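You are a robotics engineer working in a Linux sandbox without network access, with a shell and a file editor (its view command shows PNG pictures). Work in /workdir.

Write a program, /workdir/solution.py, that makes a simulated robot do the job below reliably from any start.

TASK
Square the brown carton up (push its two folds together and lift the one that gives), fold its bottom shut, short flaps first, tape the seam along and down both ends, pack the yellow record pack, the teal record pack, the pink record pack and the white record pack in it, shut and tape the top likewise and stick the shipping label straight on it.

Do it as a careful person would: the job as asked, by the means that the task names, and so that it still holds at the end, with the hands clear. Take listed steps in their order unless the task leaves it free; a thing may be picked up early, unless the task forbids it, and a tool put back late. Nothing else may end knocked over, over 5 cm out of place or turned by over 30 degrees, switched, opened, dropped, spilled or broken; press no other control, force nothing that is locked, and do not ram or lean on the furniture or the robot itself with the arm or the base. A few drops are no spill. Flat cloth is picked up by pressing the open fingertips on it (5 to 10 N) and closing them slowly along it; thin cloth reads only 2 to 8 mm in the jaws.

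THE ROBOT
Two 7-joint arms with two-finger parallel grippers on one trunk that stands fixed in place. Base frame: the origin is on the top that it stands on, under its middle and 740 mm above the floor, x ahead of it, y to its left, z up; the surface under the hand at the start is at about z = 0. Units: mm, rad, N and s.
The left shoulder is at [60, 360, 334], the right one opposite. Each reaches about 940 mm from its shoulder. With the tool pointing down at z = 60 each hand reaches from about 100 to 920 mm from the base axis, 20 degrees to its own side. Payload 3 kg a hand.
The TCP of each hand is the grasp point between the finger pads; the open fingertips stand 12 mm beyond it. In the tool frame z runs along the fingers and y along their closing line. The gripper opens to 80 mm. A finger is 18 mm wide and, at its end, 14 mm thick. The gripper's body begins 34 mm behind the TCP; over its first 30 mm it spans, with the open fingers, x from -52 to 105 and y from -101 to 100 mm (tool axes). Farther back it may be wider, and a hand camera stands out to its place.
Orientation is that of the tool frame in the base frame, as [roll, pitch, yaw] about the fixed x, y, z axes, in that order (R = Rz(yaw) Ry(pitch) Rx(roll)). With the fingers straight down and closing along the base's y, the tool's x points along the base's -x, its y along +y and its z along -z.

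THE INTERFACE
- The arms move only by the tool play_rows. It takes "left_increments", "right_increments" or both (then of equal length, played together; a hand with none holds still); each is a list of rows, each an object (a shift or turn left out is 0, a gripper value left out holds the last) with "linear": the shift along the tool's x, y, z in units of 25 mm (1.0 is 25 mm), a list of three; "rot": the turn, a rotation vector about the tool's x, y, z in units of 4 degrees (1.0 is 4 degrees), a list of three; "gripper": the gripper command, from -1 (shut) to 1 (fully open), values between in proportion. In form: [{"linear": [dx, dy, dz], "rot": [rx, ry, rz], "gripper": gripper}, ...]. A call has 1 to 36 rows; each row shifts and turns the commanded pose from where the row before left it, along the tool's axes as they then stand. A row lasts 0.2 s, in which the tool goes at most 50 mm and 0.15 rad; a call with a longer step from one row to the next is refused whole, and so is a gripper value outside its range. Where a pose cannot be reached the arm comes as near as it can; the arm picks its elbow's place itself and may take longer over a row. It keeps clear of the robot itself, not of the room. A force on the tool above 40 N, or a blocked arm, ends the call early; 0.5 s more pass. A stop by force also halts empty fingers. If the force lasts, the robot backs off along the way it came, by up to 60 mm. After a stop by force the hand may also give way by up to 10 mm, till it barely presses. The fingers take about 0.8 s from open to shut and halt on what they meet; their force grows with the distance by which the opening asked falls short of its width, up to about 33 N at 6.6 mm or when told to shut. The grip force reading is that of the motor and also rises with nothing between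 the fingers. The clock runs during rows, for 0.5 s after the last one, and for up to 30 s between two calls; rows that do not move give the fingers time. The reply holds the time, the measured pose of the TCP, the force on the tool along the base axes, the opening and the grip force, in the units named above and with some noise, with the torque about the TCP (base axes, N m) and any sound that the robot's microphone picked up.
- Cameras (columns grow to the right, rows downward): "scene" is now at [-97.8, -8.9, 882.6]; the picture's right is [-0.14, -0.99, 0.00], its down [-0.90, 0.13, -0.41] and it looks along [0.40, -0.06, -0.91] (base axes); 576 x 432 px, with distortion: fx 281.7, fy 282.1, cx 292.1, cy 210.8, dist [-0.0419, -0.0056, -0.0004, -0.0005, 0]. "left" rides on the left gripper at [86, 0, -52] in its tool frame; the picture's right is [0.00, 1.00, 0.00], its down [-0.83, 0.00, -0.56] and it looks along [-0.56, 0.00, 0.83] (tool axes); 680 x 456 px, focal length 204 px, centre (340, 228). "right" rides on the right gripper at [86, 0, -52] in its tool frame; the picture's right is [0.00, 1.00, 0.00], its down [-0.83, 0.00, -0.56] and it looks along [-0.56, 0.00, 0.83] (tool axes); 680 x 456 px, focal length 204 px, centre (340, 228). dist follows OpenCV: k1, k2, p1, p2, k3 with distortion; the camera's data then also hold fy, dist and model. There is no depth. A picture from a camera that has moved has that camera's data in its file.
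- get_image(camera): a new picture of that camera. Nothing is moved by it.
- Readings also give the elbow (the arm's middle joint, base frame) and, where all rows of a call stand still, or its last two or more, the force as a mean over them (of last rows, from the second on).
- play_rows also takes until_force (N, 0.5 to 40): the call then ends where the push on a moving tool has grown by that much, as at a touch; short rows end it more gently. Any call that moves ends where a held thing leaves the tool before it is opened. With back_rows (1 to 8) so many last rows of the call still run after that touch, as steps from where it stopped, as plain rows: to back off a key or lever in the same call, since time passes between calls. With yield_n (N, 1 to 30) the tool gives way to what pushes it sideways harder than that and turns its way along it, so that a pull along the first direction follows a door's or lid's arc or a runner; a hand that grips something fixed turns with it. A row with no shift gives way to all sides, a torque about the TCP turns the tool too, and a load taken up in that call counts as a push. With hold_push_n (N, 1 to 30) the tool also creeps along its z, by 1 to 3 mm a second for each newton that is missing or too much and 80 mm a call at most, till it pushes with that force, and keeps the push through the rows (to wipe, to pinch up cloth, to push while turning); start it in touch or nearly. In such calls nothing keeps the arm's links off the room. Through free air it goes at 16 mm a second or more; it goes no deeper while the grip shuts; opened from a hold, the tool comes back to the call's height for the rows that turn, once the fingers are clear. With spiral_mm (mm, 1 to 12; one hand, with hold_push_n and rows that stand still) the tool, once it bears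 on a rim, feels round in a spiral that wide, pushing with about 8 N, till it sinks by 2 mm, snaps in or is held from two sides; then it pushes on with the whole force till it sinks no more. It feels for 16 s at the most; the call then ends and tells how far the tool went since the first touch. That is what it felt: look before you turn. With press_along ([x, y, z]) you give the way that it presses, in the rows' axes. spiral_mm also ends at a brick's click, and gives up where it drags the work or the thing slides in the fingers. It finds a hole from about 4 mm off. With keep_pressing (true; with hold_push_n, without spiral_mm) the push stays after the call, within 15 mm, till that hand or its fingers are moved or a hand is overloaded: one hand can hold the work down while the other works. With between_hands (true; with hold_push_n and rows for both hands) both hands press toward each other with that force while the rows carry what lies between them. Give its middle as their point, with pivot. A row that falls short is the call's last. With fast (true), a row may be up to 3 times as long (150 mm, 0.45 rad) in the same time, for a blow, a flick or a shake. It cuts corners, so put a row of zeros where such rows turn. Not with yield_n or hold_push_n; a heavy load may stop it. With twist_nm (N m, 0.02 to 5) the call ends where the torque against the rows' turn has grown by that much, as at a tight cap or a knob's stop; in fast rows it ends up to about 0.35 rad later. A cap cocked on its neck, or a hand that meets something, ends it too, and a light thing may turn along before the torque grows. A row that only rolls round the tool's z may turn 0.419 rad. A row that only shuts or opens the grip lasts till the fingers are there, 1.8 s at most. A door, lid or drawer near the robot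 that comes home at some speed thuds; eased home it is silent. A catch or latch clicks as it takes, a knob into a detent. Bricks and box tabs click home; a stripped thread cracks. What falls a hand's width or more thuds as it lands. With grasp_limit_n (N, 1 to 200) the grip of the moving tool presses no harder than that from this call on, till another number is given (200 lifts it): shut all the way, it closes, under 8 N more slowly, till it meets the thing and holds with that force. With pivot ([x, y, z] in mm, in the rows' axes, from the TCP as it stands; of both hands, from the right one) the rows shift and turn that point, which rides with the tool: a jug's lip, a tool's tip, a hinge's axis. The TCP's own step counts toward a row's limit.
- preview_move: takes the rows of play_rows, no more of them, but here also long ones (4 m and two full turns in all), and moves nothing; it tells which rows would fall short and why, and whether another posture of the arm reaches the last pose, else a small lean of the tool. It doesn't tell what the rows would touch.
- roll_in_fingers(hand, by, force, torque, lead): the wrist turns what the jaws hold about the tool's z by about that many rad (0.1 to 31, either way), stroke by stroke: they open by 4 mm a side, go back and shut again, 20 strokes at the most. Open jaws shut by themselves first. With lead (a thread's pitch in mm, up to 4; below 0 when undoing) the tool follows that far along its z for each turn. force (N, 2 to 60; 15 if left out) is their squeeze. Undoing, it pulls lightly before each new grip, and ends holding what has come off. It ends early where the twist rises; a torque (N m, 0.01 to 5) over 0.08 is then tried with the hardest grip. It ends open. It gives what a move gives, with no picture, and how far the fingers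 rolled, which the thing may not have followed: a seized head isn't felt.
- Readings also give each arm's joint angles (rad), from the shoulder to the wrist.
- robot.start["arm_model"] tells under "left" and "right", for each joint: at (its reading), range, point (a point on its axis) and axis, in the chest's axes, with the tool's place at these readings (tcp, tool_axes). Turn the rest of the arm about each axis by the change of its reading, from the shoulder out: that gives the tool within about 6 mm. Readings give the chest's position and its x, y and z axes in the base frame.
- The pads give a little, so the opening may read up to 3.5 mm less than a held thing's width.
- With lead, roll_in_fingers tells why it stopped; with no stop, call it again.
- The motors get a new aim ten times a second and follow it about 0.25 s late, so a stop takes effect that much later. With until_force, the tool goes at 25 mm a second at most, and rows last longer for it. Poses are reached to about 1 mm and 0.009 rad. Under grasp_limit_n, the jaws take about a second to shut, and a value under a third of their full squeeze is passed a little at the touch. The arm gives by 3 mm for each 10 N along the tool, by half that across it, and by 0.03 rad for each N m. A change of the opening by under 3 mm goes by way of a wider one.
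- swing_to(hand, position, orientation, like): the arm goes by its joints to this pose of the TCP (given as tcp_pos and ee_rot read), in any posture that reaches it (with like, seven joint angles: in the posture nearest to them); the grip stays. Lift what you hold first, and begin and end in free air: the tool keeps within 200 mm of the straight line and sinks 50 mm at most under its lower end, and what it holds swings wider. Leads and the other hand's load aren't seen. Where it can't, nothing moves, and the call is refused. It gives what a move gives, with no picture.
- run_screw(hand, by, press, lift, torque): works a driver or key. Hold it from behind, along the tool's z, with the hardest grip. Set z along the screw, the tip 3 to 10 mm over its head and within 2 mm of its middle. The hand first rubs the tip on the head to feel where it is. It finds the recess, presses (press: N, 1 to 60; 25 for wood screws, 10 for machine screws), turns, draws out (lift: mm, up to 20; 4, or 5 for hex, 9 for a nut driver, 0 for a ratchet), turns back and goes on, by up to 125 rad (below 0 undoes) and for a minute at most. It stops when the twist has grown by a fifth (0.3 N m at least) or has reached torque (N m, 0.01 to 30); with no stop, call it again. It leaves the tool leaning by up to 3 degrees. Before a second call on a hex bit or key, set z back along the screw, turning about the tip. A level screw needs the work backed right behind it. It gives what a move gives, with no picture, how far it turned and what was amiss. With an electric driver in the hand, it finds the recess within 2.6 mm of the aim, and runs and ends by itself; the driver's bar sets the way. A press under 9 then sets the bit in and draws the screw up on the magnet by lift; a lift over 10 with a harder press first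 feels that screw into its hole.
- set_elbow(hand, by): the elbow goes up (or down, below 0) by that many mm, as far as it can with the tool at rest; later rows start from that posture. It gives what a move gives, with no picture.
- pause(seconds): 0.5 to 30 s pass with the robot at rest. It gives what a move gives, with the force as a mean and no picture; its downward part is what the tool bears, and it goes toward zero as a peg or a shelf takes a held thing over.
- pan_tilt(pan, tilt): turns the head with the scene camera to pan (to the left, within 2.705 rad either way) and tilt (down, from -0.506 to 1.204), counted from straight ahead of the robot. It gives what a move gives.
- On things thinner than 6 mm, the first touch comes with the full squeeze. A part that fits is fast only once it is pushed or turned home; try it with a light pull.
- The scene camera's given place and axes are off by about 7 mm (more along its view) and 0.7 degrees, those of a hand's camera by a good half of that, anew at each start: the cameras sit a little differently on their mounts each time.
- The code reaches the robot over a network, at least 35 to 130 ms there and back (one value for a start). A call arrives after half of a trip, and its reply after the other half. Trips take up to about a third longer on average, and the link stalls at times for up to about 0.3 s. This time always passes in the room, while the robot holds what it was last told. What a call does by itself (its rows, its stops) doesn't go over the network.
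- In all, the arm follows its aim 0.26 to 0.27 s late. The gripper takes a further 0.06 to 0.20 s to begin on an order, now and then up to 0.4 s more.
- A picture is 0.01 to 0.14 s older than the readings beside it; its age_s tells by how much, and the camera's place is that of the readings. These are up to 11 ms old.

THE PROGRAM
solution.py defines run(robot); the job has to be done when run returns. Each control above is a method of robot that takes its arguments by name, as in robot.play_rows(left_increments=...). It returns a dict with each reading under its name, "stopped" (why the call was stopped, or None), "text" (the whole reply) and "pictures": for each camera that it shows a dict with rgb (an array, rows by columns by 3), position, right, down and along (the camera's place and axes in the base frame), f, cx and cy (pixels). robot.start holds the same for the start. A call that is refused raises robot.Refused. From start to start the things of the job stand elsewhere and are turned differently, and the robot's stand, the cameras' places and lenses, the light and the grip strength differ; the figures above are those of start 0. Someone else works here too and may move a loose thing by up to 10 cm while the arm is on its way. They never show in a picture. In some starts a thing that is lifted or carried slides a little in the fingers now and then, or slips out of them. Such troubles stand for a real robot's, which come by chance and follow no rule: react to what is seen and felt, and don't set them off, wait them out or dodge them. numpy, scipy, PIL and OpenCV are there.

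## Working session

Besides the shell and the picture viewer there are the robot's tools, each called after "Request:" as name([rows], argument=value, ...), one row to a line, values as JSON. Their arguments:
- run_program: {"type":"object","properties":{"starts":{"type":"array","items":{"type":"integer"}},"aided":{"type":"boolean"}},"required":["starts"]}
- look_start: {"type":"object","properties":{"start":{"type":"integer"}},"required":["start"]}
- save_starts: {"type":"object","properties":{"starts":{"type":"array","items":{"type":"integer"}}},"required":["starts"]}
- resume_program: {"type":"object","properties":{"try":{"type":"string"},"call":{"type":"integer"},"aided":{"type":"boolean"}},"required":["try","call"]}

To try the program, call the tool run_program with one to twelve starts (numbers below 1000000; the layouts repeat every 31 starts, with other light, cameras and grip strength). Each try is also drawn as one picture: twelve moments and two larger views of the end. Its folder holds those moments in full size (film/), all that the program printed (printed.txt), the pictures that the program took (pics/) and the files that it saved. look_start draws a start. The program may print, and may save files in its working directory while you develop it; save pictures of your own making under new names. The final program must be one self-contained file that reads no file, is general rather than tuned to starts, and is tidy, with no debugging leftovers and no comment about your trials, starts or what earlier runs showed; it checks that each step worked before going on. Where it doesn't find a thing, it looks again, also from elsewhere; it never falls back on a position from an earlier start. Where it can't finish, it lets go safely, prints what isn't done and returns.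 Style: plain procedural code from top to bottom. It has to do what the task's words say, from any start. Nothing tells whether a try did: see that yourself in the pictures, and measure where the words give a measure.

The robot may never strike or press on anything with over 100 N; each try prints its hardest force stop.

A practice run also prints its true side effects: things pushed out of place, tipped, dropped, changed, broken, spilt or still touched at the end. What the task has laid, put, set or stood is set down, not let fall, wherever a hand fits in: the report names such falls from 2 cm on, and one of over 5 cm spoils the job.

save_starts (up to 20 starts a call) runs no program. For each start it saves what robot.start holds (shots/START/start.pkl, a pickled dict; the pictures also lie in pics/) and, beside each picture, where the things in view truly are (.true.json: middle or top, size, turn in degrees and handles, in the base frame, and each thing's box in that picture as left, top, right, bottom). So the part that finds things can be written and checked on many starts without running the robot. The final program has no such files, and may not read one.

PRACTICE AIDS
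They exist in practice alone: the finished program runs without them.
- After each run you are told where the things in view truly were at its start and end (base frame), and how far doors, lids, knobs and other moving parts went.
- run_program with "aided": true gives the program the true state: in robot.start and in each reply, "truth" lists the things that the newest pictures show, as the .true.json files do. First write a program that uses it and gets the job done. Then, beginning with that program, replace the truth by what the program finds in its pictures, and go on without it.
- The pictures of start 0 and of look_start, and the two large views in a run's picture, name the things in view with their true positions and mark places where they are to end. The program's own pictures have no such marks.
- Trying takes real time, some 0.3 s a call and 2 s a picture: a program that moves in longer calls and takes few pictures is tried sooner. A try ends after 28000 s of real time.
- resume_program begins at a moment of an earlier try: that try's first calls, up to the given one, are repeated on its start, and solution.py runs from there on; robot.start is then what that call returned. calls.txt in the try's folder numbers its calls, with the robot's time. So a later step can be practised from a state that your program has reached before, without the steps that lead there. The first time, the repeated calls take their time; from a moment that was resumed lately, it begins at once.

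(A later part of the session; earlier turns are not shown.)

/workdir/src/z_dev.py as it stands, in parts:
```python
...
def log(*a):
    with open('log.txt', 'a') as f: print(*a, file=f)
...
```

Request:
run_program(starts=[66,69,74,75,78,82,87,62,73,80,85,64])

```text
start 66: the program ran to its end; ended at 1117 s after 534 calls; force stops 1, the hardest at 42 N; side effects: none; picture: runs/067_start66/film.png
truly, at the start (base frame, mm): yellow record pack middle [137.0, 183.0, 92.0], turned -95.0 degrees; brown carton inside top [103.0, -119.0, 94.0], turned -81.0 degrees; teal record pack middle [203.0, 141.0, 92.0], turned -96.0 degrees; pink record pack middle [292.0, 175.0, 92.0], turned -77.0 degrees; white record pack middle [425.0, 173.0, 92.0], turned -72.0 degrees; shipping label middle [279.0, -447.0, 75.0], turned -104.0 degrees; leaflet middle [546.0, -234.0, 133.0], turned -92.0 degrees; brown carton back top flap middle [375.0, -256.0, 12.0], turned to 0.0 degrees (shut 90.0, open 0.0); label feeder middle [304.0, -453.0, 38.0], turned -104.0 degrees
truly, at the end (base frame, mm): brown carton middle [410.0, 53.0, 105.0], turned -92.0 degrees; shipping label middle [366.0, 59.0, 210.0], turned -2.0 degrees; red tape gun middle [216.0, -627.0, 29.0], turned 12.0 degrees; label feeder middle [304.0, -453.0, 38.0], turned -104.0 degrees
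truly, parts that move: brown carton back top flap turns from 90 (shut) to 0 (open) degrees: 0 at the start, -128.1 to 90.3 on the way, 89.9 at the end; brown carton left top flap turns from 90 (shut) to 0 (open) degrees: 0 at the start, 0 to 90.6 on the way, 89.7 at the end; brown carton front top flap turns from 90 (shut) to 0 (open) degrees: 0 at the start, -130.4 to 90.3 on the way, 90 at the end; brown carton back wall turns from 90 (shut) to 0 (open) degrees: 178 at the start, 45.7 to 178 on the way, 90.2 at the end; brown carton left wall turns from 90 (shut) to 0 (open) degrees: 2 at the start, 2 to 134.3 on the way, 89.8 at the end; brown carton back bottom flap turns from 90 (shut) to 0 (open) degrees: 0 at the start, 0 to 90.1 on the way, 90 at the end; brown carton left bottom flap turns from 90 (shut) to 0 (open) degrees: 0 at the start, 0 to 93.4 on the way, 89.7 at the end; brown carton front bottom flap turns from 90 (shut) to 0 (open) degrees: 0 at the start, 0 to 90.2 on the way, 90 at the end

start 69: the program ran to its end; ended at 409 s after 192 calls; force stops 0; side effects: none; picture: runs/067_start69/film.png
truly, at the start (base frame, mm): yellow record pack middle [89.0, 155.0, 92.0], turned -88.0 degrees; brown carton inside top [67.0, -90.0, 94.0], turned -90.0 degrees; teal record pack middle [169.0, 159.0, 92.0], turned -91.0 degrees; pink record pack middle [249.0, 155.0, 92.0], turned -89.0 degrees; white record pack middle [329.0, 159.0, 92.0], turned -92.0 degrees; shipping label middle [274.0, -470.0, 75.0], turned -90.0 degrees; leaflet middle [490.0, -180.0, 133.0], turned -90.0 degrees; brown carton back top flap middle [313.0, -270.0, 12.0], turned to 0.0 degrees (shut 90.0, open 0.0); label feeder middle [300.0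, -470.0, 38.0], turned -90.0 degrees
truly, at the end (base frame, mm): brown carton middle [287.0, 76.0, 2.0], turned -83.0 degrees; yellow record pack middle [467.0, -567.0, 92.0], turned -91.0 degrees; teal record pack middle [348.0, -749.0, 92.0], turned 90.0 degrees; pink record pack middle [408.0, -749.0, 92.0], turned -90.0 degrees; white record pack middle [469.0, -751.0, 92.0], turned 90.0 degrees; shipping label middle [274.0, -470.0, 75.0], turned -90.0 degrees; guide pillar middle [79.0, -1100.0, 53.0], turned 90.0 degrees; guide pillar middle [79.0, -1160.0, 53.0], turned 90.0 degrees; red tape gun middle [108.0, -598.0, 29.0], turned -2.0 degrees; centre pin middle [79.0, -1220.0, 42.0], turned 90.0 degrees; setting board middle [54.0, -1200.0, 17.0], turned -90.0 degrees; nickel stamper middle [249.0, -1210.0, 51.0], turned 90.0 degrees
truly, parts that move: brown carton back top flap turns from 90 (shut) to 0 (open) degrees: 0 at the start, 0 to 0.2 on the way, 0.2 at the end; brown carton left top flap turns from 90 (shut) to 0 (open) degrees: 0 at the start, 0 to 0.8 on the way, 0.7 at the end; brown carton front top flap turns from 90 (shut) to 0 (open) degrees: 0 at the start, 0 to 0.1 on the way, 0 at the end; brown carton back wall turns from 90 (shut) to 0 (open) degrees: 178 at the start, 46.4 to 178 on the way, 103 at the end; brown carton left wall turns from 90 (shut) to 0 (open) degrees: 2 at the start, 2 to 133.6 on the way, 77 at the end; brown carton back bottom flap turns from 90 (shut) to 0 (open) degrees: 0 at the start, 0 to 0.8 on the way, 0.8 at the end; brown carton left bottom flap turns from 90 (shut) to 0 (open) degrees: 0 at the start, -1.4 to 1.2 on the way, -1.1 at the end; brown carton front bottom flap turns from 90 (shut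) to 0 (open) degrees: 0 at the start, -1.3 to 1.2 on the way, 1.2 at the end
Trouble in shutting and taping the bottom: the carton is not seen
Trouble in shutting and taping the bottom: the carton is not seen
Trouble in shutting and taping the bottom: the carton is not seen
Not done: shutting and taping the bottom; laying the tape gun down; turning the carton over; opening the top; packing the yellow pack; checking it; packing the teal pack; checking it; packing the pink pack; checking it; packing the white pack; checking it; shutting and taping the top; laying the tape gun aside; taking the label; laying it on the carton; wiping it down; putting the tape gun back

start 74: the program ran to its end; ended at 607 s after 285 calls; force stops 0; side effects: none; picture: runs/067_start74/film.png
truly, at the start (base frame, mm): brown carton middle [218.0, -87.0, 2.0], turned -92.0 degrees; yellow record pack middle [82.0, 162.0, 92.0], turned -92.0 degrees; brown carton inside top [121.0, -83.0, 94.0], turned -92.0 degrees; teal record pack middle [182.0, 184.0, 92.0], turned -88.0 degrees; pink record pack middle [289.0, 162.0, 92.0], turned -101.0 degrees; white record pack middle [401.0, 169.0, 92.0], turned -82.0 degrees; shipping label middle [290.0, -450.0, 75.0], turned -84.0 degrees; leaflet middle [522.0, -262.0, 133.0], turned -91.0 degrees; brown carton back top flap middle [360.0, -273.0, 12.0], turned to 0.0 degrees (shut 90.0, open 0.0); label feeder middle [316.0, -447.0, 38.0], turned -84.0 degrees; brown carton left top flap middle [364.0, -78.0, 9.0], turned to 0.0 degrees (shut 90.0, open 0.0)
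truly, at the end (base frame, mm): brown carton middle [232.0, 68.0, 194.0], turned -91.0 degrees; yellow record pack middle [257.0, -798.0, 92.0], turned -180.0 degrees; brown carton inside top [323.0, 66.0, 291.0], turned -91.0 degrees; teal record pack middle [399.0, -747.0, 92.0], turned 90.0 degrees; pink record pack middle [459.0, -749.0, 92.0], turned -90.0 degrees; white record pack middle [520.0, -748.0, 92.0], turned -90.0 degrees; shipping label middle [290.0, -450.0, 75.0], turned -84.0 degrees; guide pillar middle [129.0, -1100.0, 53.0], turned 90.0 degrees; guide pillar middle [129.0, -1160.0, 53.0], turned 90.0 degrees; red tape gun middle [204.0, -645.0, 29.0], turned -2.0 degrees; centre pin middle [129.0, -1220.0, 42.0], turned 90.0 degrees; setting board middle [104.0, -1200.0, 17.0], turned -90.0 degrees
truly, parts that move: brown carton back top flap turns from 90 (shut) to 0 (open) degrees: 0 at the start, -0.2 to 2.4 on the way, 1.3 at the end; brown carton left top flap turns from 90 (shut) to 0 (open) degrees: 0 at the start, 0 to 0.3 on the way, 0.2 at the end; brown carton front top flap turns from 90 (shut) to 0 (open) degrees: 0 at the start, 0 to 2.1 on the way, 1.5 at the end; brown carton back wall turns from 90 (shut) to 0 (open) degrees: 178 at the start, 46.2 to 178 on the way, 90.6 at the end; brown carton left wall turns from 90 (shut) to 0 (open) degrees: 2 at the start, 2 to 133.8 on the way, 89.4 at the end; brown carton left bottom flap turns from 90 (shut) to 0 (open) degrees: 0 at the start, 0 to 93.3 on the way, 89.8 at the end; brown carton back bottom flap turns from 90 (shut) to 0 (open) degrees: 0 at the start, -1.5 to 90.3 on the way, 90.1 at the end; brown carton front bottom flap turns from 90 (shut) to 0 (open) degrees: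 0 at the start, -1.5 to 90.2 on the way, 90.1 at the end
Trouble in finding the things: the table is not seen
Trouble in shutting and taping the bottom: the tape is not cut
Trouble in shutting and taping the bottom: the carton is not seen
Trouble in shutting and taping the bottom: the carton is not seen
Not done: shutting and taping the bottom; laying the tape gun down; turning the carton over; opening the top; packing the yellow pack; checking it; packing the teal pack; checking it; packing the pink pack; checking it; packing the white pack; checking it; shutting and taping the top; laying the tape gun aside; taking the label; laying it on the carton; wiping it down; putting the tape gun back

start 75: the program ran to its end; ended at 1164 s after 551 calls; force stops 0; side effects: none; picture: runs/067_start75/film.png
truly, at the start (base frame, mm): yellow record pack middle [126.0, 170.0, 92.0], turned -70.0 degrees; brown carton inside top [116.0, -23.0, 94.0], turned -105.0 degrees; teal record pack middle [216.0, 235.0, 92.0], turned -102.0 degrees; pink record pack middle [313.0, 220.0, 92.0], turned -95.0 degrees; white record pack middle [404.0, 241.0, 92.0], turned -80.0 degrees; shipping label middle [415.0, -424.0, 75.0], turned -106.0 degrees; leaflet middle [548.0, -107.0, 133.0], turned -90.0 degrees; brown carton left top flap middle [354.0, -71.0, 9.0], turned to 0.0 degrees (shut 90.0, open 0.0); brown carton front top flap middle [353.0, -87.0, 2.0], turned to 0.0 degrees (shut 90.0, open 0.0)
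truly, at the end (base frame, mm): brown carton middle [400.0, 47.0, 105.0], turned -92.0 degrees; shipping label middle [408.0, -490.0, 74.0], turned -134.0 degrees; guide pillar middle [129.0, -1050.0, 53.0], turned 90.0 degrees; guide pillar middle [129.0, -1110.0, 53.0], turned 90.0 degrees; centre pin middle [129.0, -1170.0, 42.0], turned 90.0 degrees; setting board middle [104.0, -1150.0, 17.0], turned -90.0 degrees; nickel stamper middle [299.0, -1160.0, 51.0], turned 90.0 degrees; stamper stand middle [299.0, -1160.0, 26.0], turned 90.0 degrees
truly, parts that move: brown carton left top flap turns from 90 (shut) to 0 (open) degrees: 0 at the start, 0 to 90.4 on the way, 89.8 at the end; brown carton front top flap turns from 90 (shut) to 0 (open) degrees: 0 at the start, -127.4 to 90.3 on the way, 90 at the end; brown carton back top flap turns from 90 (shut) to 0 (open) degrees: 0 at the start, -128 to 90.3 on the way, 90 at the end; brown carton back wall turns from 90 (shut) to 0 (open) degrees: 178 at the start, 46.5 to 178 on the way, 90.1 at the end; brown carton left wall turns from 90 (shut) to 0 (open) degrees: 2 at the start, 2 to 133.5 on the way, 89.9 at the end; brown carton left bottom flap turns from 90 (shut) to 0 (open) degrees: 0 at the start, 0 to 91.8 on the way, 89.7 at the end; brown carton back bottom flap turns from 90 (shut) to 0 (open) degrees: 0 at the start, -1.5 to 90.3 on the way, 90 at the end; brown carton front bottom flap turns from 90 (shut) to 0 (open) degrees: 0 at the start, -1.5 to 90.3 on the way, 90 at the end
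Trouble in taking the label: the feeder is not seen
Trouble in taking the label: the label does not come off the feeder
Trouble in taking the label: the label does not come off the feeder
Not done: taking the label; laying it on the carton; wiping it down; putting the tape gun back

start 78: the program ran to its end; ended at 1165 s after 558 calls; force stops 0; side effects: none; picture: runs/067_start78/film.png
truly, at the start (base frame, mm): yellow record pack middle [118.0, 153.0, 92.0], turned -67.0 degrees; brown carton inside top [88.0, -73.0, 94.0], turned -91.0 degrees; teal record pack middle [233.0, 209.0, 92.0], turned -88.0 degrees; pink record pack middle [312.0, 190.0, 92.0], turned -84.0 degrees; white record pack middle [403.0, 190.0, 92.0], turned -107.0 degrees; shipping label middle [259.0, -462.0, 75.0], turned -69.0 degrees; leaflet middle [537.0, -216.0, 133.0], turned -88.0 degrees; brown carton back top flap middle [330.0, -257.0, 12.0], turned to 0.0 degrees (shut 90.0, open 0.0); brown carton front top flap middle [334.0, -77.0, 2.0], turned to 0.0 degrees (shut 90.0, open 0.0); brown carton left top flap middle [330.0, -62.0, 9.0], turned to 0.0 degrees (shut 90.0, open 0.0); label feeder middle [283.0, -453.0, 38.0], turned -69.0 degrees; brown carton back wall middle [181.0, -254.0, 12.0], turned to 178.0 degrees (shut 90.0, open 0.0)
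truly, at the end (base frame, mm): brown carton middle [405.0, 65.0, 105.0], turned -86.0 degrees; shipping label middle [362.0, 64.0, 210.0], turned 4.0 degrees; red tape gun middle [251.0, -610.0, 29.0], turned 1.0 degrees; label feeder middle [283.0, -453.0, 38.0], turned -69.0 degrees
truly, parts that move: brown carton back top flap turns from 90 (shut) to 0 (open) degrees: 0 at the start, -129.7 to 90.3 on the way, 89.7 at the end; brown carton front top flap turns from 90 (shut) to 0 (open) degrees: 0 at the start, -127.4 to 90.3 on the way, 90 at the end; brown carton left top flap turns from 90 (shut) to 0 (open) degrees: 0 at the start, 0 to 90.5 on the way, 89.7 at the end; brown carton back wall turns from 90 (shut) to 0 (open) degrees: 178 at the start, 47.1 to 178 on the way, 90.2 at the end; brown carton left wall turns from 90 (shut) to 0 (open) degrees: 2 at the start, 2 to 132.9 on the way, 89.8 at the end; brown carton back bottom flap turns from 90 (shut) to 0 (open) degrees: 0 at the start, -1.4 to 90.3 on the way, 90 at the end; brown carton left bottom flap turns from 90 (shut) to 0 (open) degrees: 0 at the start, 0 to 92.8 on the way, 89.7 at the end; brown carton front bottom flap turns from 90 (shut) to 0 (open) degrees: 0 at the start, -1.5 to 90.3 on the way, 90 at the end
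Trouble in wiping it down: the label is not seen

start 82: the program ran to its end; ended at 506 s after 247 calls; force stops 0; side effects: none; picture: runs/067_start82/film.png
truly, at the start (base frame, mm): brown carton middle [212.0, -112.0, 2.0], turned -91.0 degrees; yellow record pack middle [84.0, 123.0, 92.0], turned -96.0 degrees; brown carton inside top [115.0, -111.0, 94.0], turned -91.0 degrees; teal record pack middle [211.0, 142.0, 92.0], turned -86.0 degrees; pink record pack middle [305.0, 129.0, 92.0], turned -101.0 degrees; white record pack middle [408.0, 188.0, 92.0], turned -109.0 degrees; shipping label middle [412.0, -483.0, 75.0], turned -109.0 degrees; leaflet middle [533.0, -168.0, 133.0], turned -88.0 degrees; brown carton back top flap middle [359.0, -294.0, 12.0], turned to 0.0 degrees (shut 90.0, open 0.0); label feeder middle [437.0, -492.0, 38.0], turned -109.0 degrees; brown carton front top flap middle [361.0, -114.0, 2.0], turned to 0.0 degrees (shut 90.0, open 0.0); brown carton left top flap middle [357.0, -98.0, 9.0], turned to 0.0 degrees (shut 90.0, open 0.0)
truly, at the end (base frame, mm): brown carton middle [217.0, 78.0, 194.0], turned -108.0 degrees; yellow record pack middle [330.0, -748.0, 92.0], turned -90.0 degrees; brown carton inside top [305.0, 50.0, 291.0], turned -108.0 degrees; teal record pack middle [394.0, -751.0, 92.0], turned 90.0 degrees; pink record pack middle [454.0, -750.0, 92.0], turned 90.0 degrees; white record pack middle [517.0, -748.0, 92.0], turned -90.0 degrees; shipping label middle [412.0, -483.0, 75.0], turned -109.0 degrees; guide pillar middle [129.0, -1100.0, 53.0], turned 90.0 degrees; guide pillar middle [129.0, -1160.0, 53.0], turned 90.0 degrees; centre pin middle [129.0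, -1220.0, 42.0], turned 90.0 degrees; setting board middle [104.0, -1200.0, 17.0], turned -90.0 degrees
truly, parts that move: brown carton back top flap turns from 90 (shut) to 0 (open) degrees: 0 at the start, -0.3 to 4.1 on the way, 1 at the end; brown carton front top flap turns from 90 (shut) to 0 (open) degrees: 0 at the start, 0 to 2.4 on the way, 2 at the end; brown carton left top flap turns from 90 (shut) to 0 (open) degrees: 0 at the start, 0 to 0.2 on the way, 0.1 at the end; brown carton left wall turns from 90 (shut) to 0 (open) degrees: 2 at the start, 2 to 133.5 on the way, 90.3 at the end; brown carton back wall turns from 90 (shut) to 0 (open) degrees: 178 at the start, 46.5 to 178 on the way, 90.4 at the end; brown carton left bottom flap turns from 90 (shut) to 0 (open) degrees: 0 at the start, 0 to 93.5 on the way, 89.7 at the end; brown carton front bottom flap turns from 90 (shut) to 0 (open) degrees: 0 at the start, -1.5 to 90 on the way, 51.6 at the end; brown carton back bottom flap turns from 90 (shut) to 0 (open) degrees: 0 at the start, -1.4 to 90.1 on the way, 51.8 at the end
Trouble in shutting and taping the bottom: no posture of the arms reaches there
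Trouble in shutting and taping the bottom: no posture of the arms reaches there
Trouble in shutting and taping the bottom: no posture of the arms reaches there
Not done: shutting and taping the bottom; laying the tape gun down; turning the carton over; opening the top; packing the yellow pack; checking it; packing the teal pack; checking it; packing the pink pack; checking it; packing the white pack; checking it; shutting and taping the top; laying the tape gun aside; taking the label; laying it on the carton; wiping it down; putting the tape gun back

start 87: the program ran to its end; ended at 1088 s after 536 calls; force stops 0; side effects: none; picture: runs/067_start87/film.png
truly, at the start (base frame, mm): yellow record pack middle [139.0, 155.0, 92.0], turned -88.0 degrees; brown carton inside top [117.0, -90.0, 94.0], turned -90.0 degrees; teal record pack middle [219.0, 159.0, 92.0], turned -91.0 degrees; pink record pack middle [299.0, 155.0, 92.0], turned -90.0 degrees; white record pack middle [379.0, 159.0, 92.0], turned -92.0 degrees; shipping label middle [324.0, -470.0, 75.0], turned -90.0 degrees; leaflet middle [540.0, -180.0, 133.0], turned -90.0 degrees; brown carton back top flap middle [363.0, -270.0, 12.0], turned to 0.0 degrees (shut 90.0, open 0.0); label feeder middle [350.0, -470.0, 38.0], turned -90.0 degrees
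truly, at the end (base frame, mm): brown carton middle [406.0, 55.0, 105.0], turned -91.0 degrees; shipping label middle [361.0, 57.0, 210.0], turned -1.0 degrees; red tape gun middle [159.0, -598.0, 29.0], turned -2.0 degrees; label feeder middle [350.0, -470.0, 38.0], turned -90.0 degrees
truly, parts that move: brown carton back top flap turns from 90 (shut) to 0 (open) degrees: 0 at the start, -128.4 to 90.3 on the way, 89.9 at the end; brown carton left top flap turns from 90 (shut) to 0 (open) degrees: 0 at the start, 0 to 90.7 on the way, 89.7 at the end; brown carton front top flap turns from 90 (shut) to 0 (open) degrees: 0 at the start, -128 to 90.3 on the way, 90 at the end; brown carton back wall turns from 90 (shut) to 0 (open) degrees: 178 at the start, 46.5 to 178 on the way, 90.2 at the end; brown carton left wall turns from 90 (shut) to 0 (open) degrees: 2 at the start, 2 to 133.5 on the way, 89.8 at the end; brown carton left bottom flap turns from 90 (shut) to 0 (open) degrees: 0 at the start, 0 to 93.7 on the way, 89.7 at the end; brown carton back bottom flap turns from 90 (shut) to 0 (open) degrees: 0 at the start, -1.5 to 90 on the way, 90 at the end; brown carton front bottom flap turns from 90 (shut) to 0 (open) degrees: 0 at the start, -1.4 to 90 on the way, 90 at the end

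start 62: the program ran to its end; ended at 1158 s after 570 calls; force stops 0; side effects: none; picture: runs/067_start62/film.png
truly, at the start (base frame, mm): yellow record pack middle [127.0, 137.0, 92.0], turned -82.0 degrees; brown carton inside top [111.0, -103.0, 94.0], turned -96.0 degrees; teal record pack middle [216.0, 191.0, 92.0], turned -76.0 degrees; pink record pack middle [288.0, 166.0, 92.0], turned -89.0 degrees; white record pack middle [364.0, 191.0, 92.0], turned -76.0 degrees; shipping label middle [386.0, -483.0, 75.0], turned -113.0 degrees; leaflet middle [526.0, -152.0, 133.0], turned -89.0 degrees; label feeder middle [410.0, -493.0, 38.0], turned -113.0 degrees
truly, at the end (base frame, mm): brown carton middle [409.0, 70.0, 105.0], turned -86.0 degrees; shipping label middle [368.0, 71.0, 210.0], turned 3.0 degrees; red tape gun middle [155.0, -581.0, 29.0], turned 10.0 degrees; label feeder middle [410.0, -493.0, 38.0], turned -113.0 degrees
truly, parts that move: brown carton left top flap turns from 90 (shut) to 0 (open) degrees: 0 at the start, 0 to 90.7 on the way, 89.7 at the end; brown carton front top flap turns from 90 (shut) to 0 (open) degrees: 0 at the start, -128.5 to 90.3 on the way, 90 at the end; brown carton back top flap turns from 90 (shut) to 0 (open) degrees: 0 at the start, -126.7 to 90.3 on the way, 89.6 at the end; brown carton left wall turns from 90 (shut) to 0 (open) degrees: 2 at the start, 2 to 134.2 on the way, 89.8 at the end; brown carton back wall turns from 90 (shut) to 0 (open) degrees: 178 at the start, 45.8 to 178 on the way, 90.2 at the end; brown carton left bottom flap turns from 90 (shut) to 0 (open) degrees: 0 at the start, 0 to 92.9 on the way, 89.7 at the end; brown carton front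 bottom flap turns from 90 (shut) to 0 (open) degrees: 0 at the start, 0 to 90.1 on the way, 90 at the end; brown carton back bottom flap turns from 90 (shut) to 0 (open) degrees: 0 at the start, 0 to 90.2 on the way, 90 at the end
Trouble in wiping it down: the label is not seen

start 73: the program ran to its end; ended at 1121 s after 529 calls; force stops 0; side effects: none; picture: runs/067_start73/film.png
truly, at the start (base frame, mm): yellow record pack middle [151.0, 152.0, 92.0], turned -97.0 degrees; brown carton inside top [108.0, -155.0, 94.0], turned -85.0 degrees; teal record pack middle [233.0, 105.0, 92.0], turned -87.0 degrees; pink record pack middle [306.0, 82.0, 92.0], turned -102.0 degrees; white record pack middle [431.0, 109.0, 92.0], turned -98.0 degrees; shipping label middle [271.0, -495.0, 75.0], turned -98.0 degrees; leaflet middle [531.0, -243.0, 133.0], turned -88.0 degrees; label feeder middle [297.0, -498.0, 38.0], turned -98.0 degrees; brown carton back top flap middle [370.0, -310.0, 12.0], turned to 0.0 degrees (shut 90.0, open 0.0); brown carton left top flap middle [347.0, -117.0, 9.0], turned to 0.0 degrees (shut 90.0, open 0.0); brown carton front top flap middle [353.0, -131.0, 2.0], turned to 0.0 degrees (shut 90.0, open 0.0)
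truly, at the end (base frame, mm): brown carton middle [404.0, 59.0, 105.0], turned -88.0 degrees; shipping label middle [360.0, 60.0, 210.0], turned 0.0 degrees; red tape gun middle [176.0, -668.0, 29.0], turned 0.0 degrees; label feeder middle [297.0, -498.0, 38.0], turned -98.0 degrees
truly, parts that move: brown carton back top flap turns from 90 (shut) to 0 (open) degrees: 0 at the start, -128 to 90.3 on the way, 89.9 at the end; brown carton left top flap turns from 90 (shut) to 0 (open) degrees: 0 at the start, 0 to 90 on the way, 89.7 at the end; brown carton front top flap turns from 90 (shut) to 0 (open) degrees: 0 at the start, -126.8 to 90.3 on the way, 90 at the end; brown carton left wall turns from 90 (shut) to 0 (open) degrees: 2 at the start, 2 to 133.4 on the way, 89.8 at the end; brown carton back wall turns from 90 (shut) to 0 (open) degrees: 178 at the start, 46.6 to 178 on the way, 90.2 at the end; brown carton left bottom flap turns from 90 (shut) to 0 (open) degrees: 0 at the start, 0 to 93 on the way, 89.7 at the end; brown carton front bottom flap turns from 90 (shut) to 0 (open) degrees: 0 at the start, 0 to 90.1 on the way, 90 at the end; brown carton back bottom flap turns from 90 (shut) to 0 (open) degrees: 0 at the start, 0 to 90.1 on the way, 90 at the end

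start 80: the program ran to its end; ended at 1067 s after 530 calls; force stops 0; side effects: none; picture: runs/067_start80/film.png
truly, at the start (base frame, mm): yellow record pack middle [97.0, 125.0, 92.0], turned -77.0 degrees; brown carton inside top [133.0, -103.0, 94.0], turned -110.0 degrees; teal record pack middle [217.0, 153.0, 92.0], turned -112.0 degrees; pink record pack middle [307.0, 151.0, 92.0], turned -93.0 degrees; white record pack middle [423.0, 157.0, 92.0], turned -84.0 degrees; shipping label middle [362.0, -468.0, 75.0], turned -93.0 degrees; leaflet middle [539.0, -162.0, 133.0], turned -90.0 degrees; label feeder middle [388.0, -470.0, 38.0], turned -93.0 degrees
truly, at the end (base frame, mm): brown carton middle [405.0, 55.0, 105.0], turned -91.0 degrees; shipping label middle [362.0, 58.0, 210.0], turned -1.0 degrees; red tape gun middle [154.0, -550.0, 29.0], turned -3.0 degrees; label feeder middle [388.0, -469.0, 38.0], turned -93.0 degrees
truly, parts that move: brown carton left top flap turns from 90 (shut) to 0 (open) degrees: 0 at the start, 0 to 90.6 on the way, 89.7 at the end; brown carton front top flap turns from 90 (shut) to 0 (open) degrees: 0 at the start, -128.3 to 90.3 on the way, 90 at the end; brown carton left wall turns from 90 (shut) to 0 (open) degrees: 2 at the start, 2 to 133.6 on the way, 89.8 at the end; brown carton back top flap turns from 90 (shut) to 0 (open) degrees: 0 at the start, -128.5 to 90.3 on the way, 89.9 at the end; brown carton back wall turns from 90 (shut) to 0 (open) degrees: 178 at the start, 46.4 to 178 on the way, 90.2 at the end; brown carton left bottom flap turns from 90 (shut) to 0 (open) degrees: 0 at the start, 0 to 93.6 on the way, 89.7 at the end; brown carton front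 bottom flap turns from 90 (shut) to 0 (open) degrees: 0 at the start, 0 to 90.1 on the way, 90 at the end; brown carton right top flap turns from 90 (shut) to 0 (open) degrees: -0 at the start, -0 to 90.4 on the way, 89.7 at the end

start 85: the program ran to its end; ended at 1132 s after 533 calls; force stops 0; side effects: none; picture: runs/067_start85/film.png
truly, at the start (base frame, mm): yellow record pack middle [147.0, 86.0, 92.0], turned -96.0 degrees; brown carton inside top [138.0, -167.0, 94.0], turned -92.0 degrees; teal record pack middle [234.0, 159.0, 92.0], turned -97.0 degrees; pink record pack middle [307.0, 93.0, 92.0], turned -82.0 degrees; white record pack middle [401.0, 94.0, 92.0], turned -84.0 degrees; shipping label middle [388.0, -561.0, 75.0], turned -70.0 degrees; leaflet middle [544.0, -215.0, 133.0], turned -88.0 degrees; brown carton back top flap middle [377.0, -357.0, 12.0], turned to 0.0 degrees (shut 90.0, open 0.0); brown carton left top flap middle [381.0, -162.0, 9.0], turned to 0.0 degrees (shut 90.0, open 0.0); brown carton front top flap middle [384.0, -177.0, 2.0], turned to 0.0 degrees (shut 90.0, open 0.0)
truly, at the end (base frame, mm): brown carton middle [405.0, 57.0, 105.0], turned -89.0 degrees; shipping label middle [362.0, 58.0, 210.0], turned 1.0 degrees; red tape gun middle [135.0, -638.0, 29.0], turned -7.0 degrees; label feeder middle [412.0, -552.0, 38.0], turned -70.0 degrees
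truly, parts that move: brown carton back top flap turns from 90 (shut) to 0 (open) degrees: 0 at the start, -128.7 to 90.3 on the way, 89.9 at the end; brown carton left top flap turns from 90 (shut) to 0 (open) degrees: 0 at the start, 0 to 90.6 on the way, 89.7 at the end; brown carton front top flap turns from 90 (shut) to 0 (open) degrees: 0 at the start, -126.6 to 90.3 on the way, 90 at the end; brown carton left wall turns from 90 (shut) to 0 (open) degrees: 2 at the start, 2 to 133.6 on the way, 89.8 at the end; brown carton back wall turns from 90 (shut) to 0 (open) degrees: 178 at the start, 46.4 to 178 on the way, 90.2 at the end; brown carton left bottom flap turns from 90 (shut) to 0 (open) degrees: 0 at the start, 0 to 92.9 on the way, 89.7 at the end; brown carton front bottom flap turns from 90 (shut) to 0 (open) degrees: 0 at the start, 0 to 90.3 on the way, 90 at the end; brown carton back bottom flap turns from 90 (shut) to 0 (open) degrees: 0 at the start, 0 to 90.3 on the way, 90 at the end

start 64: the program ran to its end; ended at 1118 s after 532 calls; force stops 0; side effects: none; picture: runs/067_start64/film.png
truly, at the start (base frame, mm): yellow record pack middle [118.0, 156.0, 92.0], turned -60.0 degrees; brown carton inside top [80.0, -106.0, 94.0], turned -82.0 degrees; teal record pack middle [240.0, 177.0, 92.0], turned -84.0 degrees; pink record pack middle [308.0, 175.0, 92.0], turned -94.0 degrees; white record pack middle [413.0, 176.0, 92.0], turned -111.0 degrees; shipping label middle [289.0, -445.0, 75.0], turned -95.0 degrees; leaflet middle [532.0, -158.0, 133.0], turned -95.0 degrees; brown carton back top flap middle [349.0, -249.0, 12.0], turned to 0.0 degrees (shut 90.0, open 0.0); brown carton left top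 flap middle [318.0, -57.0, 9.0], turned to 0.0 degrees (shut 90.0, open 0.0); brown carton front top flap middle [324.0, -71.0, 2.0], turned to 0.0 degrees (shut 90.0, open 0.0)
truly, at the end (base frame, mm): brown carton middle [404.0, 52.0, 105.0], turned -91.0 degrees; shipping label middle [361.0, 54.0, 210.0], turned -3.0 degrees; red tape gun middle [222.0, -617.0, 29.0], turned 6.0 degrees; label feeder middle [315.0, -447.0, 38.0], turned -95.0 degrees
truly, parts that move: brown carton back top flap turns from 90 (shut) to 0 (open) degrees: 0 at the start, -127.8 to 90.3 on the way, 89.8 at the end; brown carton left top flap turns from 90 (shut) to 0 (open) degrees: 0 at the start, 0 to 90.7 on the way, 89.7 at the end; brown carton front top flap turns from 90 (shut) to 0 (open) degrees: 0 at the start, -127.9 to 90.3 on the way, 90 at the end; brown carton back wall turns from 90 (shut) to 0 (open) degrees: 178 at the start, 46.4 to 178 on the way, 90.2 at the end; brown carton left wall turns from 90 (shut) to 0 (open) degrees: 2 at the start, 2 to 133.6 on the way, 89.8 at the end; brown carton back bottom flap turns from 90 (shut) to 0 (open) degrees: 0 at the start, -1.5 to 90.2 on the way, 90 at the end; brown carton left bottom flap turns from 90 (shut) to 0 (open) degrees: 0 at the start, 0 to 93.2 on the way, 89.7 at the end; brown carton front bottom flap turns from 90 (shut) to 0 (open) degrees: 0 at the start, -1.5 to 90 on the way, 90 at the end
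```

```bash
cd /workdir; cat /tmp/all.txt; cat > dev/ctx.sh <<'E'
#!/bin/bash
# ctx.sh RUN before after [n]: log lines round the n-th PRINT
f=/workdir/runs/$1/log.txt; k=$(grep -n PRINT $f | sed -n ${4:-1}p | cut -d: -f1); echo "== $1"; sed -n "$((k>$2?k-$2:1)),$((k+$3))p" $f | sed 's/\. /,/g; s/  */ /g; s/\.\]/]/g' | cut -c1-150
E
chmod +x dev/ctx.sh; dev/ctx.sh 067_start69 9 5; dev/ctx.sh 067_start74 2 0; dev/ctx.sh 067_start74 22 2 2; dev/ctx.sh 067_start82 26 1
```

```text
0 t893 cpu242 | shut.over:r-leaflet=4 shut.hold:r-leaflet=4
4 t888 cpu247 | survey:r-wall=4
6 t885 cpu92 | survey:r-wall=6
7 t753 cpu50 stand_up/carry/hop_both:c1.59 shut/hop_both:c1.02 STOP 22 the left arm does not reach there | stand_up:r-leaflet=5 shut.over:r-leaflet=2 shut.hold:r-leaflet=2 shut.out:r-leaflet=4 shut.brace:r-leaflet=5 shut.rise:r-leaflet=4 tape:limr=-25
11 t883 cpu71 | shut.over:r-leaflet=4 shut.hold:r-leaflet=4 shut.out:r-leaflet=5 shut.brace:r-leaflet=6 shut.rise:r-leaflet=5
12 t888 cpu55 | survey:r-wall=4 shut.over:r-leaflet=3 shut.hold:r-leaflet=3 shut.out:r-leaflet=4 shut.brace:r-leaflet=5 shut.rise:r-leaflet=4
13 t897 cpu228 | survey:l-wall=-4
14 t875 cpu480 put_gun_back/lay_gun/hop:c0.82 tape/take_gun/hop:c1.61 | put_gun_back:limr=4 tape:limr=-2
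15 t878 cpu252 | take_label:r-gun=2
18 t882 cpu149 tape/take_gun/hop:c0.93 | tape:r-gun=2
21 t880 cpu88 | shut.over:r-leaflet=5 shut.hold:r-leaflet=6 shut.out:r-leaflet=6 shut.rise:r-leaflet=6
23 t895 cpu78 take_label/hop:c1.41 | take_label:r-gun=0
24 t900 cpu63 | turn_over:r-feeder=5 splay:r-feeder=5
== 067_start69
 COST 1.95 stand_up/carry/hop_both
 see#141 carton [370,383] -92 sh35 [-2,-1,-1, 6]
#142 296 stand_up/carry l(375,523,94) F(0,1,0) w80 r(366,245,95) F(0,0,0) w80 
#143 298 stand_up/carry l(375,505,94) F(1,9,0) w80 r(367,264,95) F(0,-8,4) w80 
#144 306 stand_up/carry l(320,290,210) F(2,7,-1) w80 r(324,50,211) F(-2,-7,2) w80 {'the left upper arm leant on something, up to 6 N': ''}
#145 309 stand_up/carry l(269,173,214) F(-4,11,1) w80 r(290,-71,212) F(4,-10,-2) w80 {'the left upper arm leant on something, up to 11 N': ''}
#146 311 stand_up/carry l(270,172,200) F(-1,7,1) w80 r(288,-71,200) F(-1,-7,1) w80 
#147 313 stand_up/carry l(268,214,200) F(0,-1,-1) w80 r(290,-114,200) F(0,0,0) w80 
 see#154 carton [202, 66] -82 sh8 [-74, 16, 4, -1, -4, -2,-11]
PRINT Trouble in shutting and taping the bottom: the carton is not seen
#155 329 retreat r(297,-162,431) F(-1,0,0) w80 
#156 331 retreat l(269,263,431) F(0,1,-1) w80 
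 see#162 carton [240, 14] -85 sh19 [-36,-36, 1, 5, 4, 1, 9]
 COST 2.05 shut/hop_both
 see#169 carton [239, 14] -85 sh8 [-0,-0,-0, 4, 4, 1, 9]
== 067_start74
 see#3 table [ 301,-182] 0 sh17 [ 1,-2, 0]
PRINT Trouble in finding the things: the table is not seen
== 067_start74
#210 427 tape/take_gun/settle r(161,-660,80) F(0,1,0) w50 
#211 429 tape/take_gun r(162,-659,37) F(-1,0,0) w50 
#212 430 tape/take_gun/grasp r(162,-658,36) F(0,0,0) w22 
#213 432 tape/take_gun r(161,-660,136) F(0,1,-5) w22 
 REFUSED tape it found no way there; nothing moved
#218 452 tape r(341,226,424) F(0,0,-4) w22 
 see#219 gun [343,225] 80 sh32 [ 0,-2,-0]
 see#219 gun [341,225] 54 sh34 [-1,-1,-1]
#220 454 tape r(340,214,422) F(0,1,-4) w22 
#221 456 tape r(337,199,422) F(1,5,-5) w22 {'heard': 'rip'}
#222 462 tape r(336,181,493) F(0,1,5) w22 {'heard': 'rip, rip'}
#223 465 tape l(236,68,324) F(-1,0,0) w80 {'heard': 'rip'}
#224 467 tape l(236,68,313) F(0,1,4) w80 
#225 469 tape/bear_down l(235,68,313) F(0,3,10) w80 
#226 472 tape r(327,44,491) F(0,1,5) w22 {'heard': 'rip, rip'}
#227 474 tape/bear_down r(326,43,491) F(0,1,3) w22 
#228 475 tape/bear_down r(326,42,492) F(0,1,0) w22 
#229 480 tape r(310,-165,449) F(0,-1,1) w22 {'heard': 'rip, rip, rip'}
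#230 487 tape r(308,-175,377) F(-1,-4,-4) w22 {'heard': 'rip, rip'}
#231 490 tape r(311,-153,394) F(0,-7,-1) w22 
#232 491 tape r(312,-145,400) F(0,-8,0) w22 
#233 493 tape r(313,-136,405) F(1,-8,1) w23 
PRINT Trouble in shutting and taping the bottom: the tape is not cut
#234 495 retreat r(345,-149,459) F(1,1,-5) w22 
#235 497 retreat l(226,68,387) F(0,0,0) w80 
== 067_start82
#141 295 stand_up/carry l(306,173,213) F(0,5,-1) w80 r(323,-72,212) F(1,-7,-1) w80 
#142 297 stand_up/carry l(306,173,200) F(-1,8,1) w80 r(323,-73,199) F(1,-7,0) w80 
#143 299 stand_up/carry l(302,215,200) F(0,0,0) w80 r(326,-113,200) F(0,1,0) w80 
 see#150 carton [307, 51] -86 sh43 [-3, 1,-0, 1, 1,-1,-0]
#151 314 shut.ready l(290,187,360) F(0,-1,0) w0 r(308,-87,361) F(1,1,0) w0 
#152 321 shut.fold_short l(296,112,310) F(1,4,5) w0 r(304,-12,310) F(0,-5,6) w0 
#153 324 shut.leave l(291,186,406) F(0,0,0) w0 r(308,-86,407) F(0,-1,0) w0 
 see#156 carton [308, 53] -89 sh42 [ 1, 2,-2, 2,51,-1,-2]
#157 331 shut.over l(243,53,369) F(0,0,0) w80 r(443,-34,380) F(0,1,0) w0 
#158 334 shut.hold l(244,52,308) F(1,0,6) w80 
#159 341 shut.fold_far r(341,-37,313) F(-1,0,4) w0 
#160 345 shut.spring r(395,-37,379) F(0,0,0) w0 
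#161 348 shut.out l(192,4,420) F(0,-1,0) w80 r(438,-38,285) F(0,0,-1) w0 
 see#164 carton [303, 53] -91 sh37 [-5,-1,-2,-1,86,-1,46]
#165 352 shut.brace l(187,6,382) F(0,0,0) w80 r(415,-40,284) F(0,0,0) w0 
#166 360 shut.fold_near l(270,5,313) F(-2,2,9) w80 
#167 362 shut.rise l(224,7,417) F(-1,0,1) w80 r(430,-41,285) F(0,0,0) w0 
#168 364 shut.change l(239,53,414) F(0,0,0) w80 r(429,-40,344) F(0,0,0) w0 
 see#171 carton [307, 53] -90 sh35 [ 4, 1, 1, 0,87,48,45]
#172 372 shut.again r(339,-45,313) F(0,0,5) w0 
 see#175 carton [304, 54] -91 sh31 [-3, 0,-1, 0,90,48,91]
#176 379 shut.press l(303,65,314) F(0,1,7) w80 
#177 381 shut.away r(362,-119,383) F(0,0,0) w0 
#178 383 shut.away/bear_down l(303,65,314) F(-1,0,8) w80 
 see#181 carton [314, 59] -98 sh30 [10, 5,-6, 0,90,90,91]
 COST inf tape/take_gun/hop
PRINT Trouble in shutting and taping the bottom: no posture of the arms reaches there
#182 387 retreat r(376,-151,442) F(0,0,0) w0 
```

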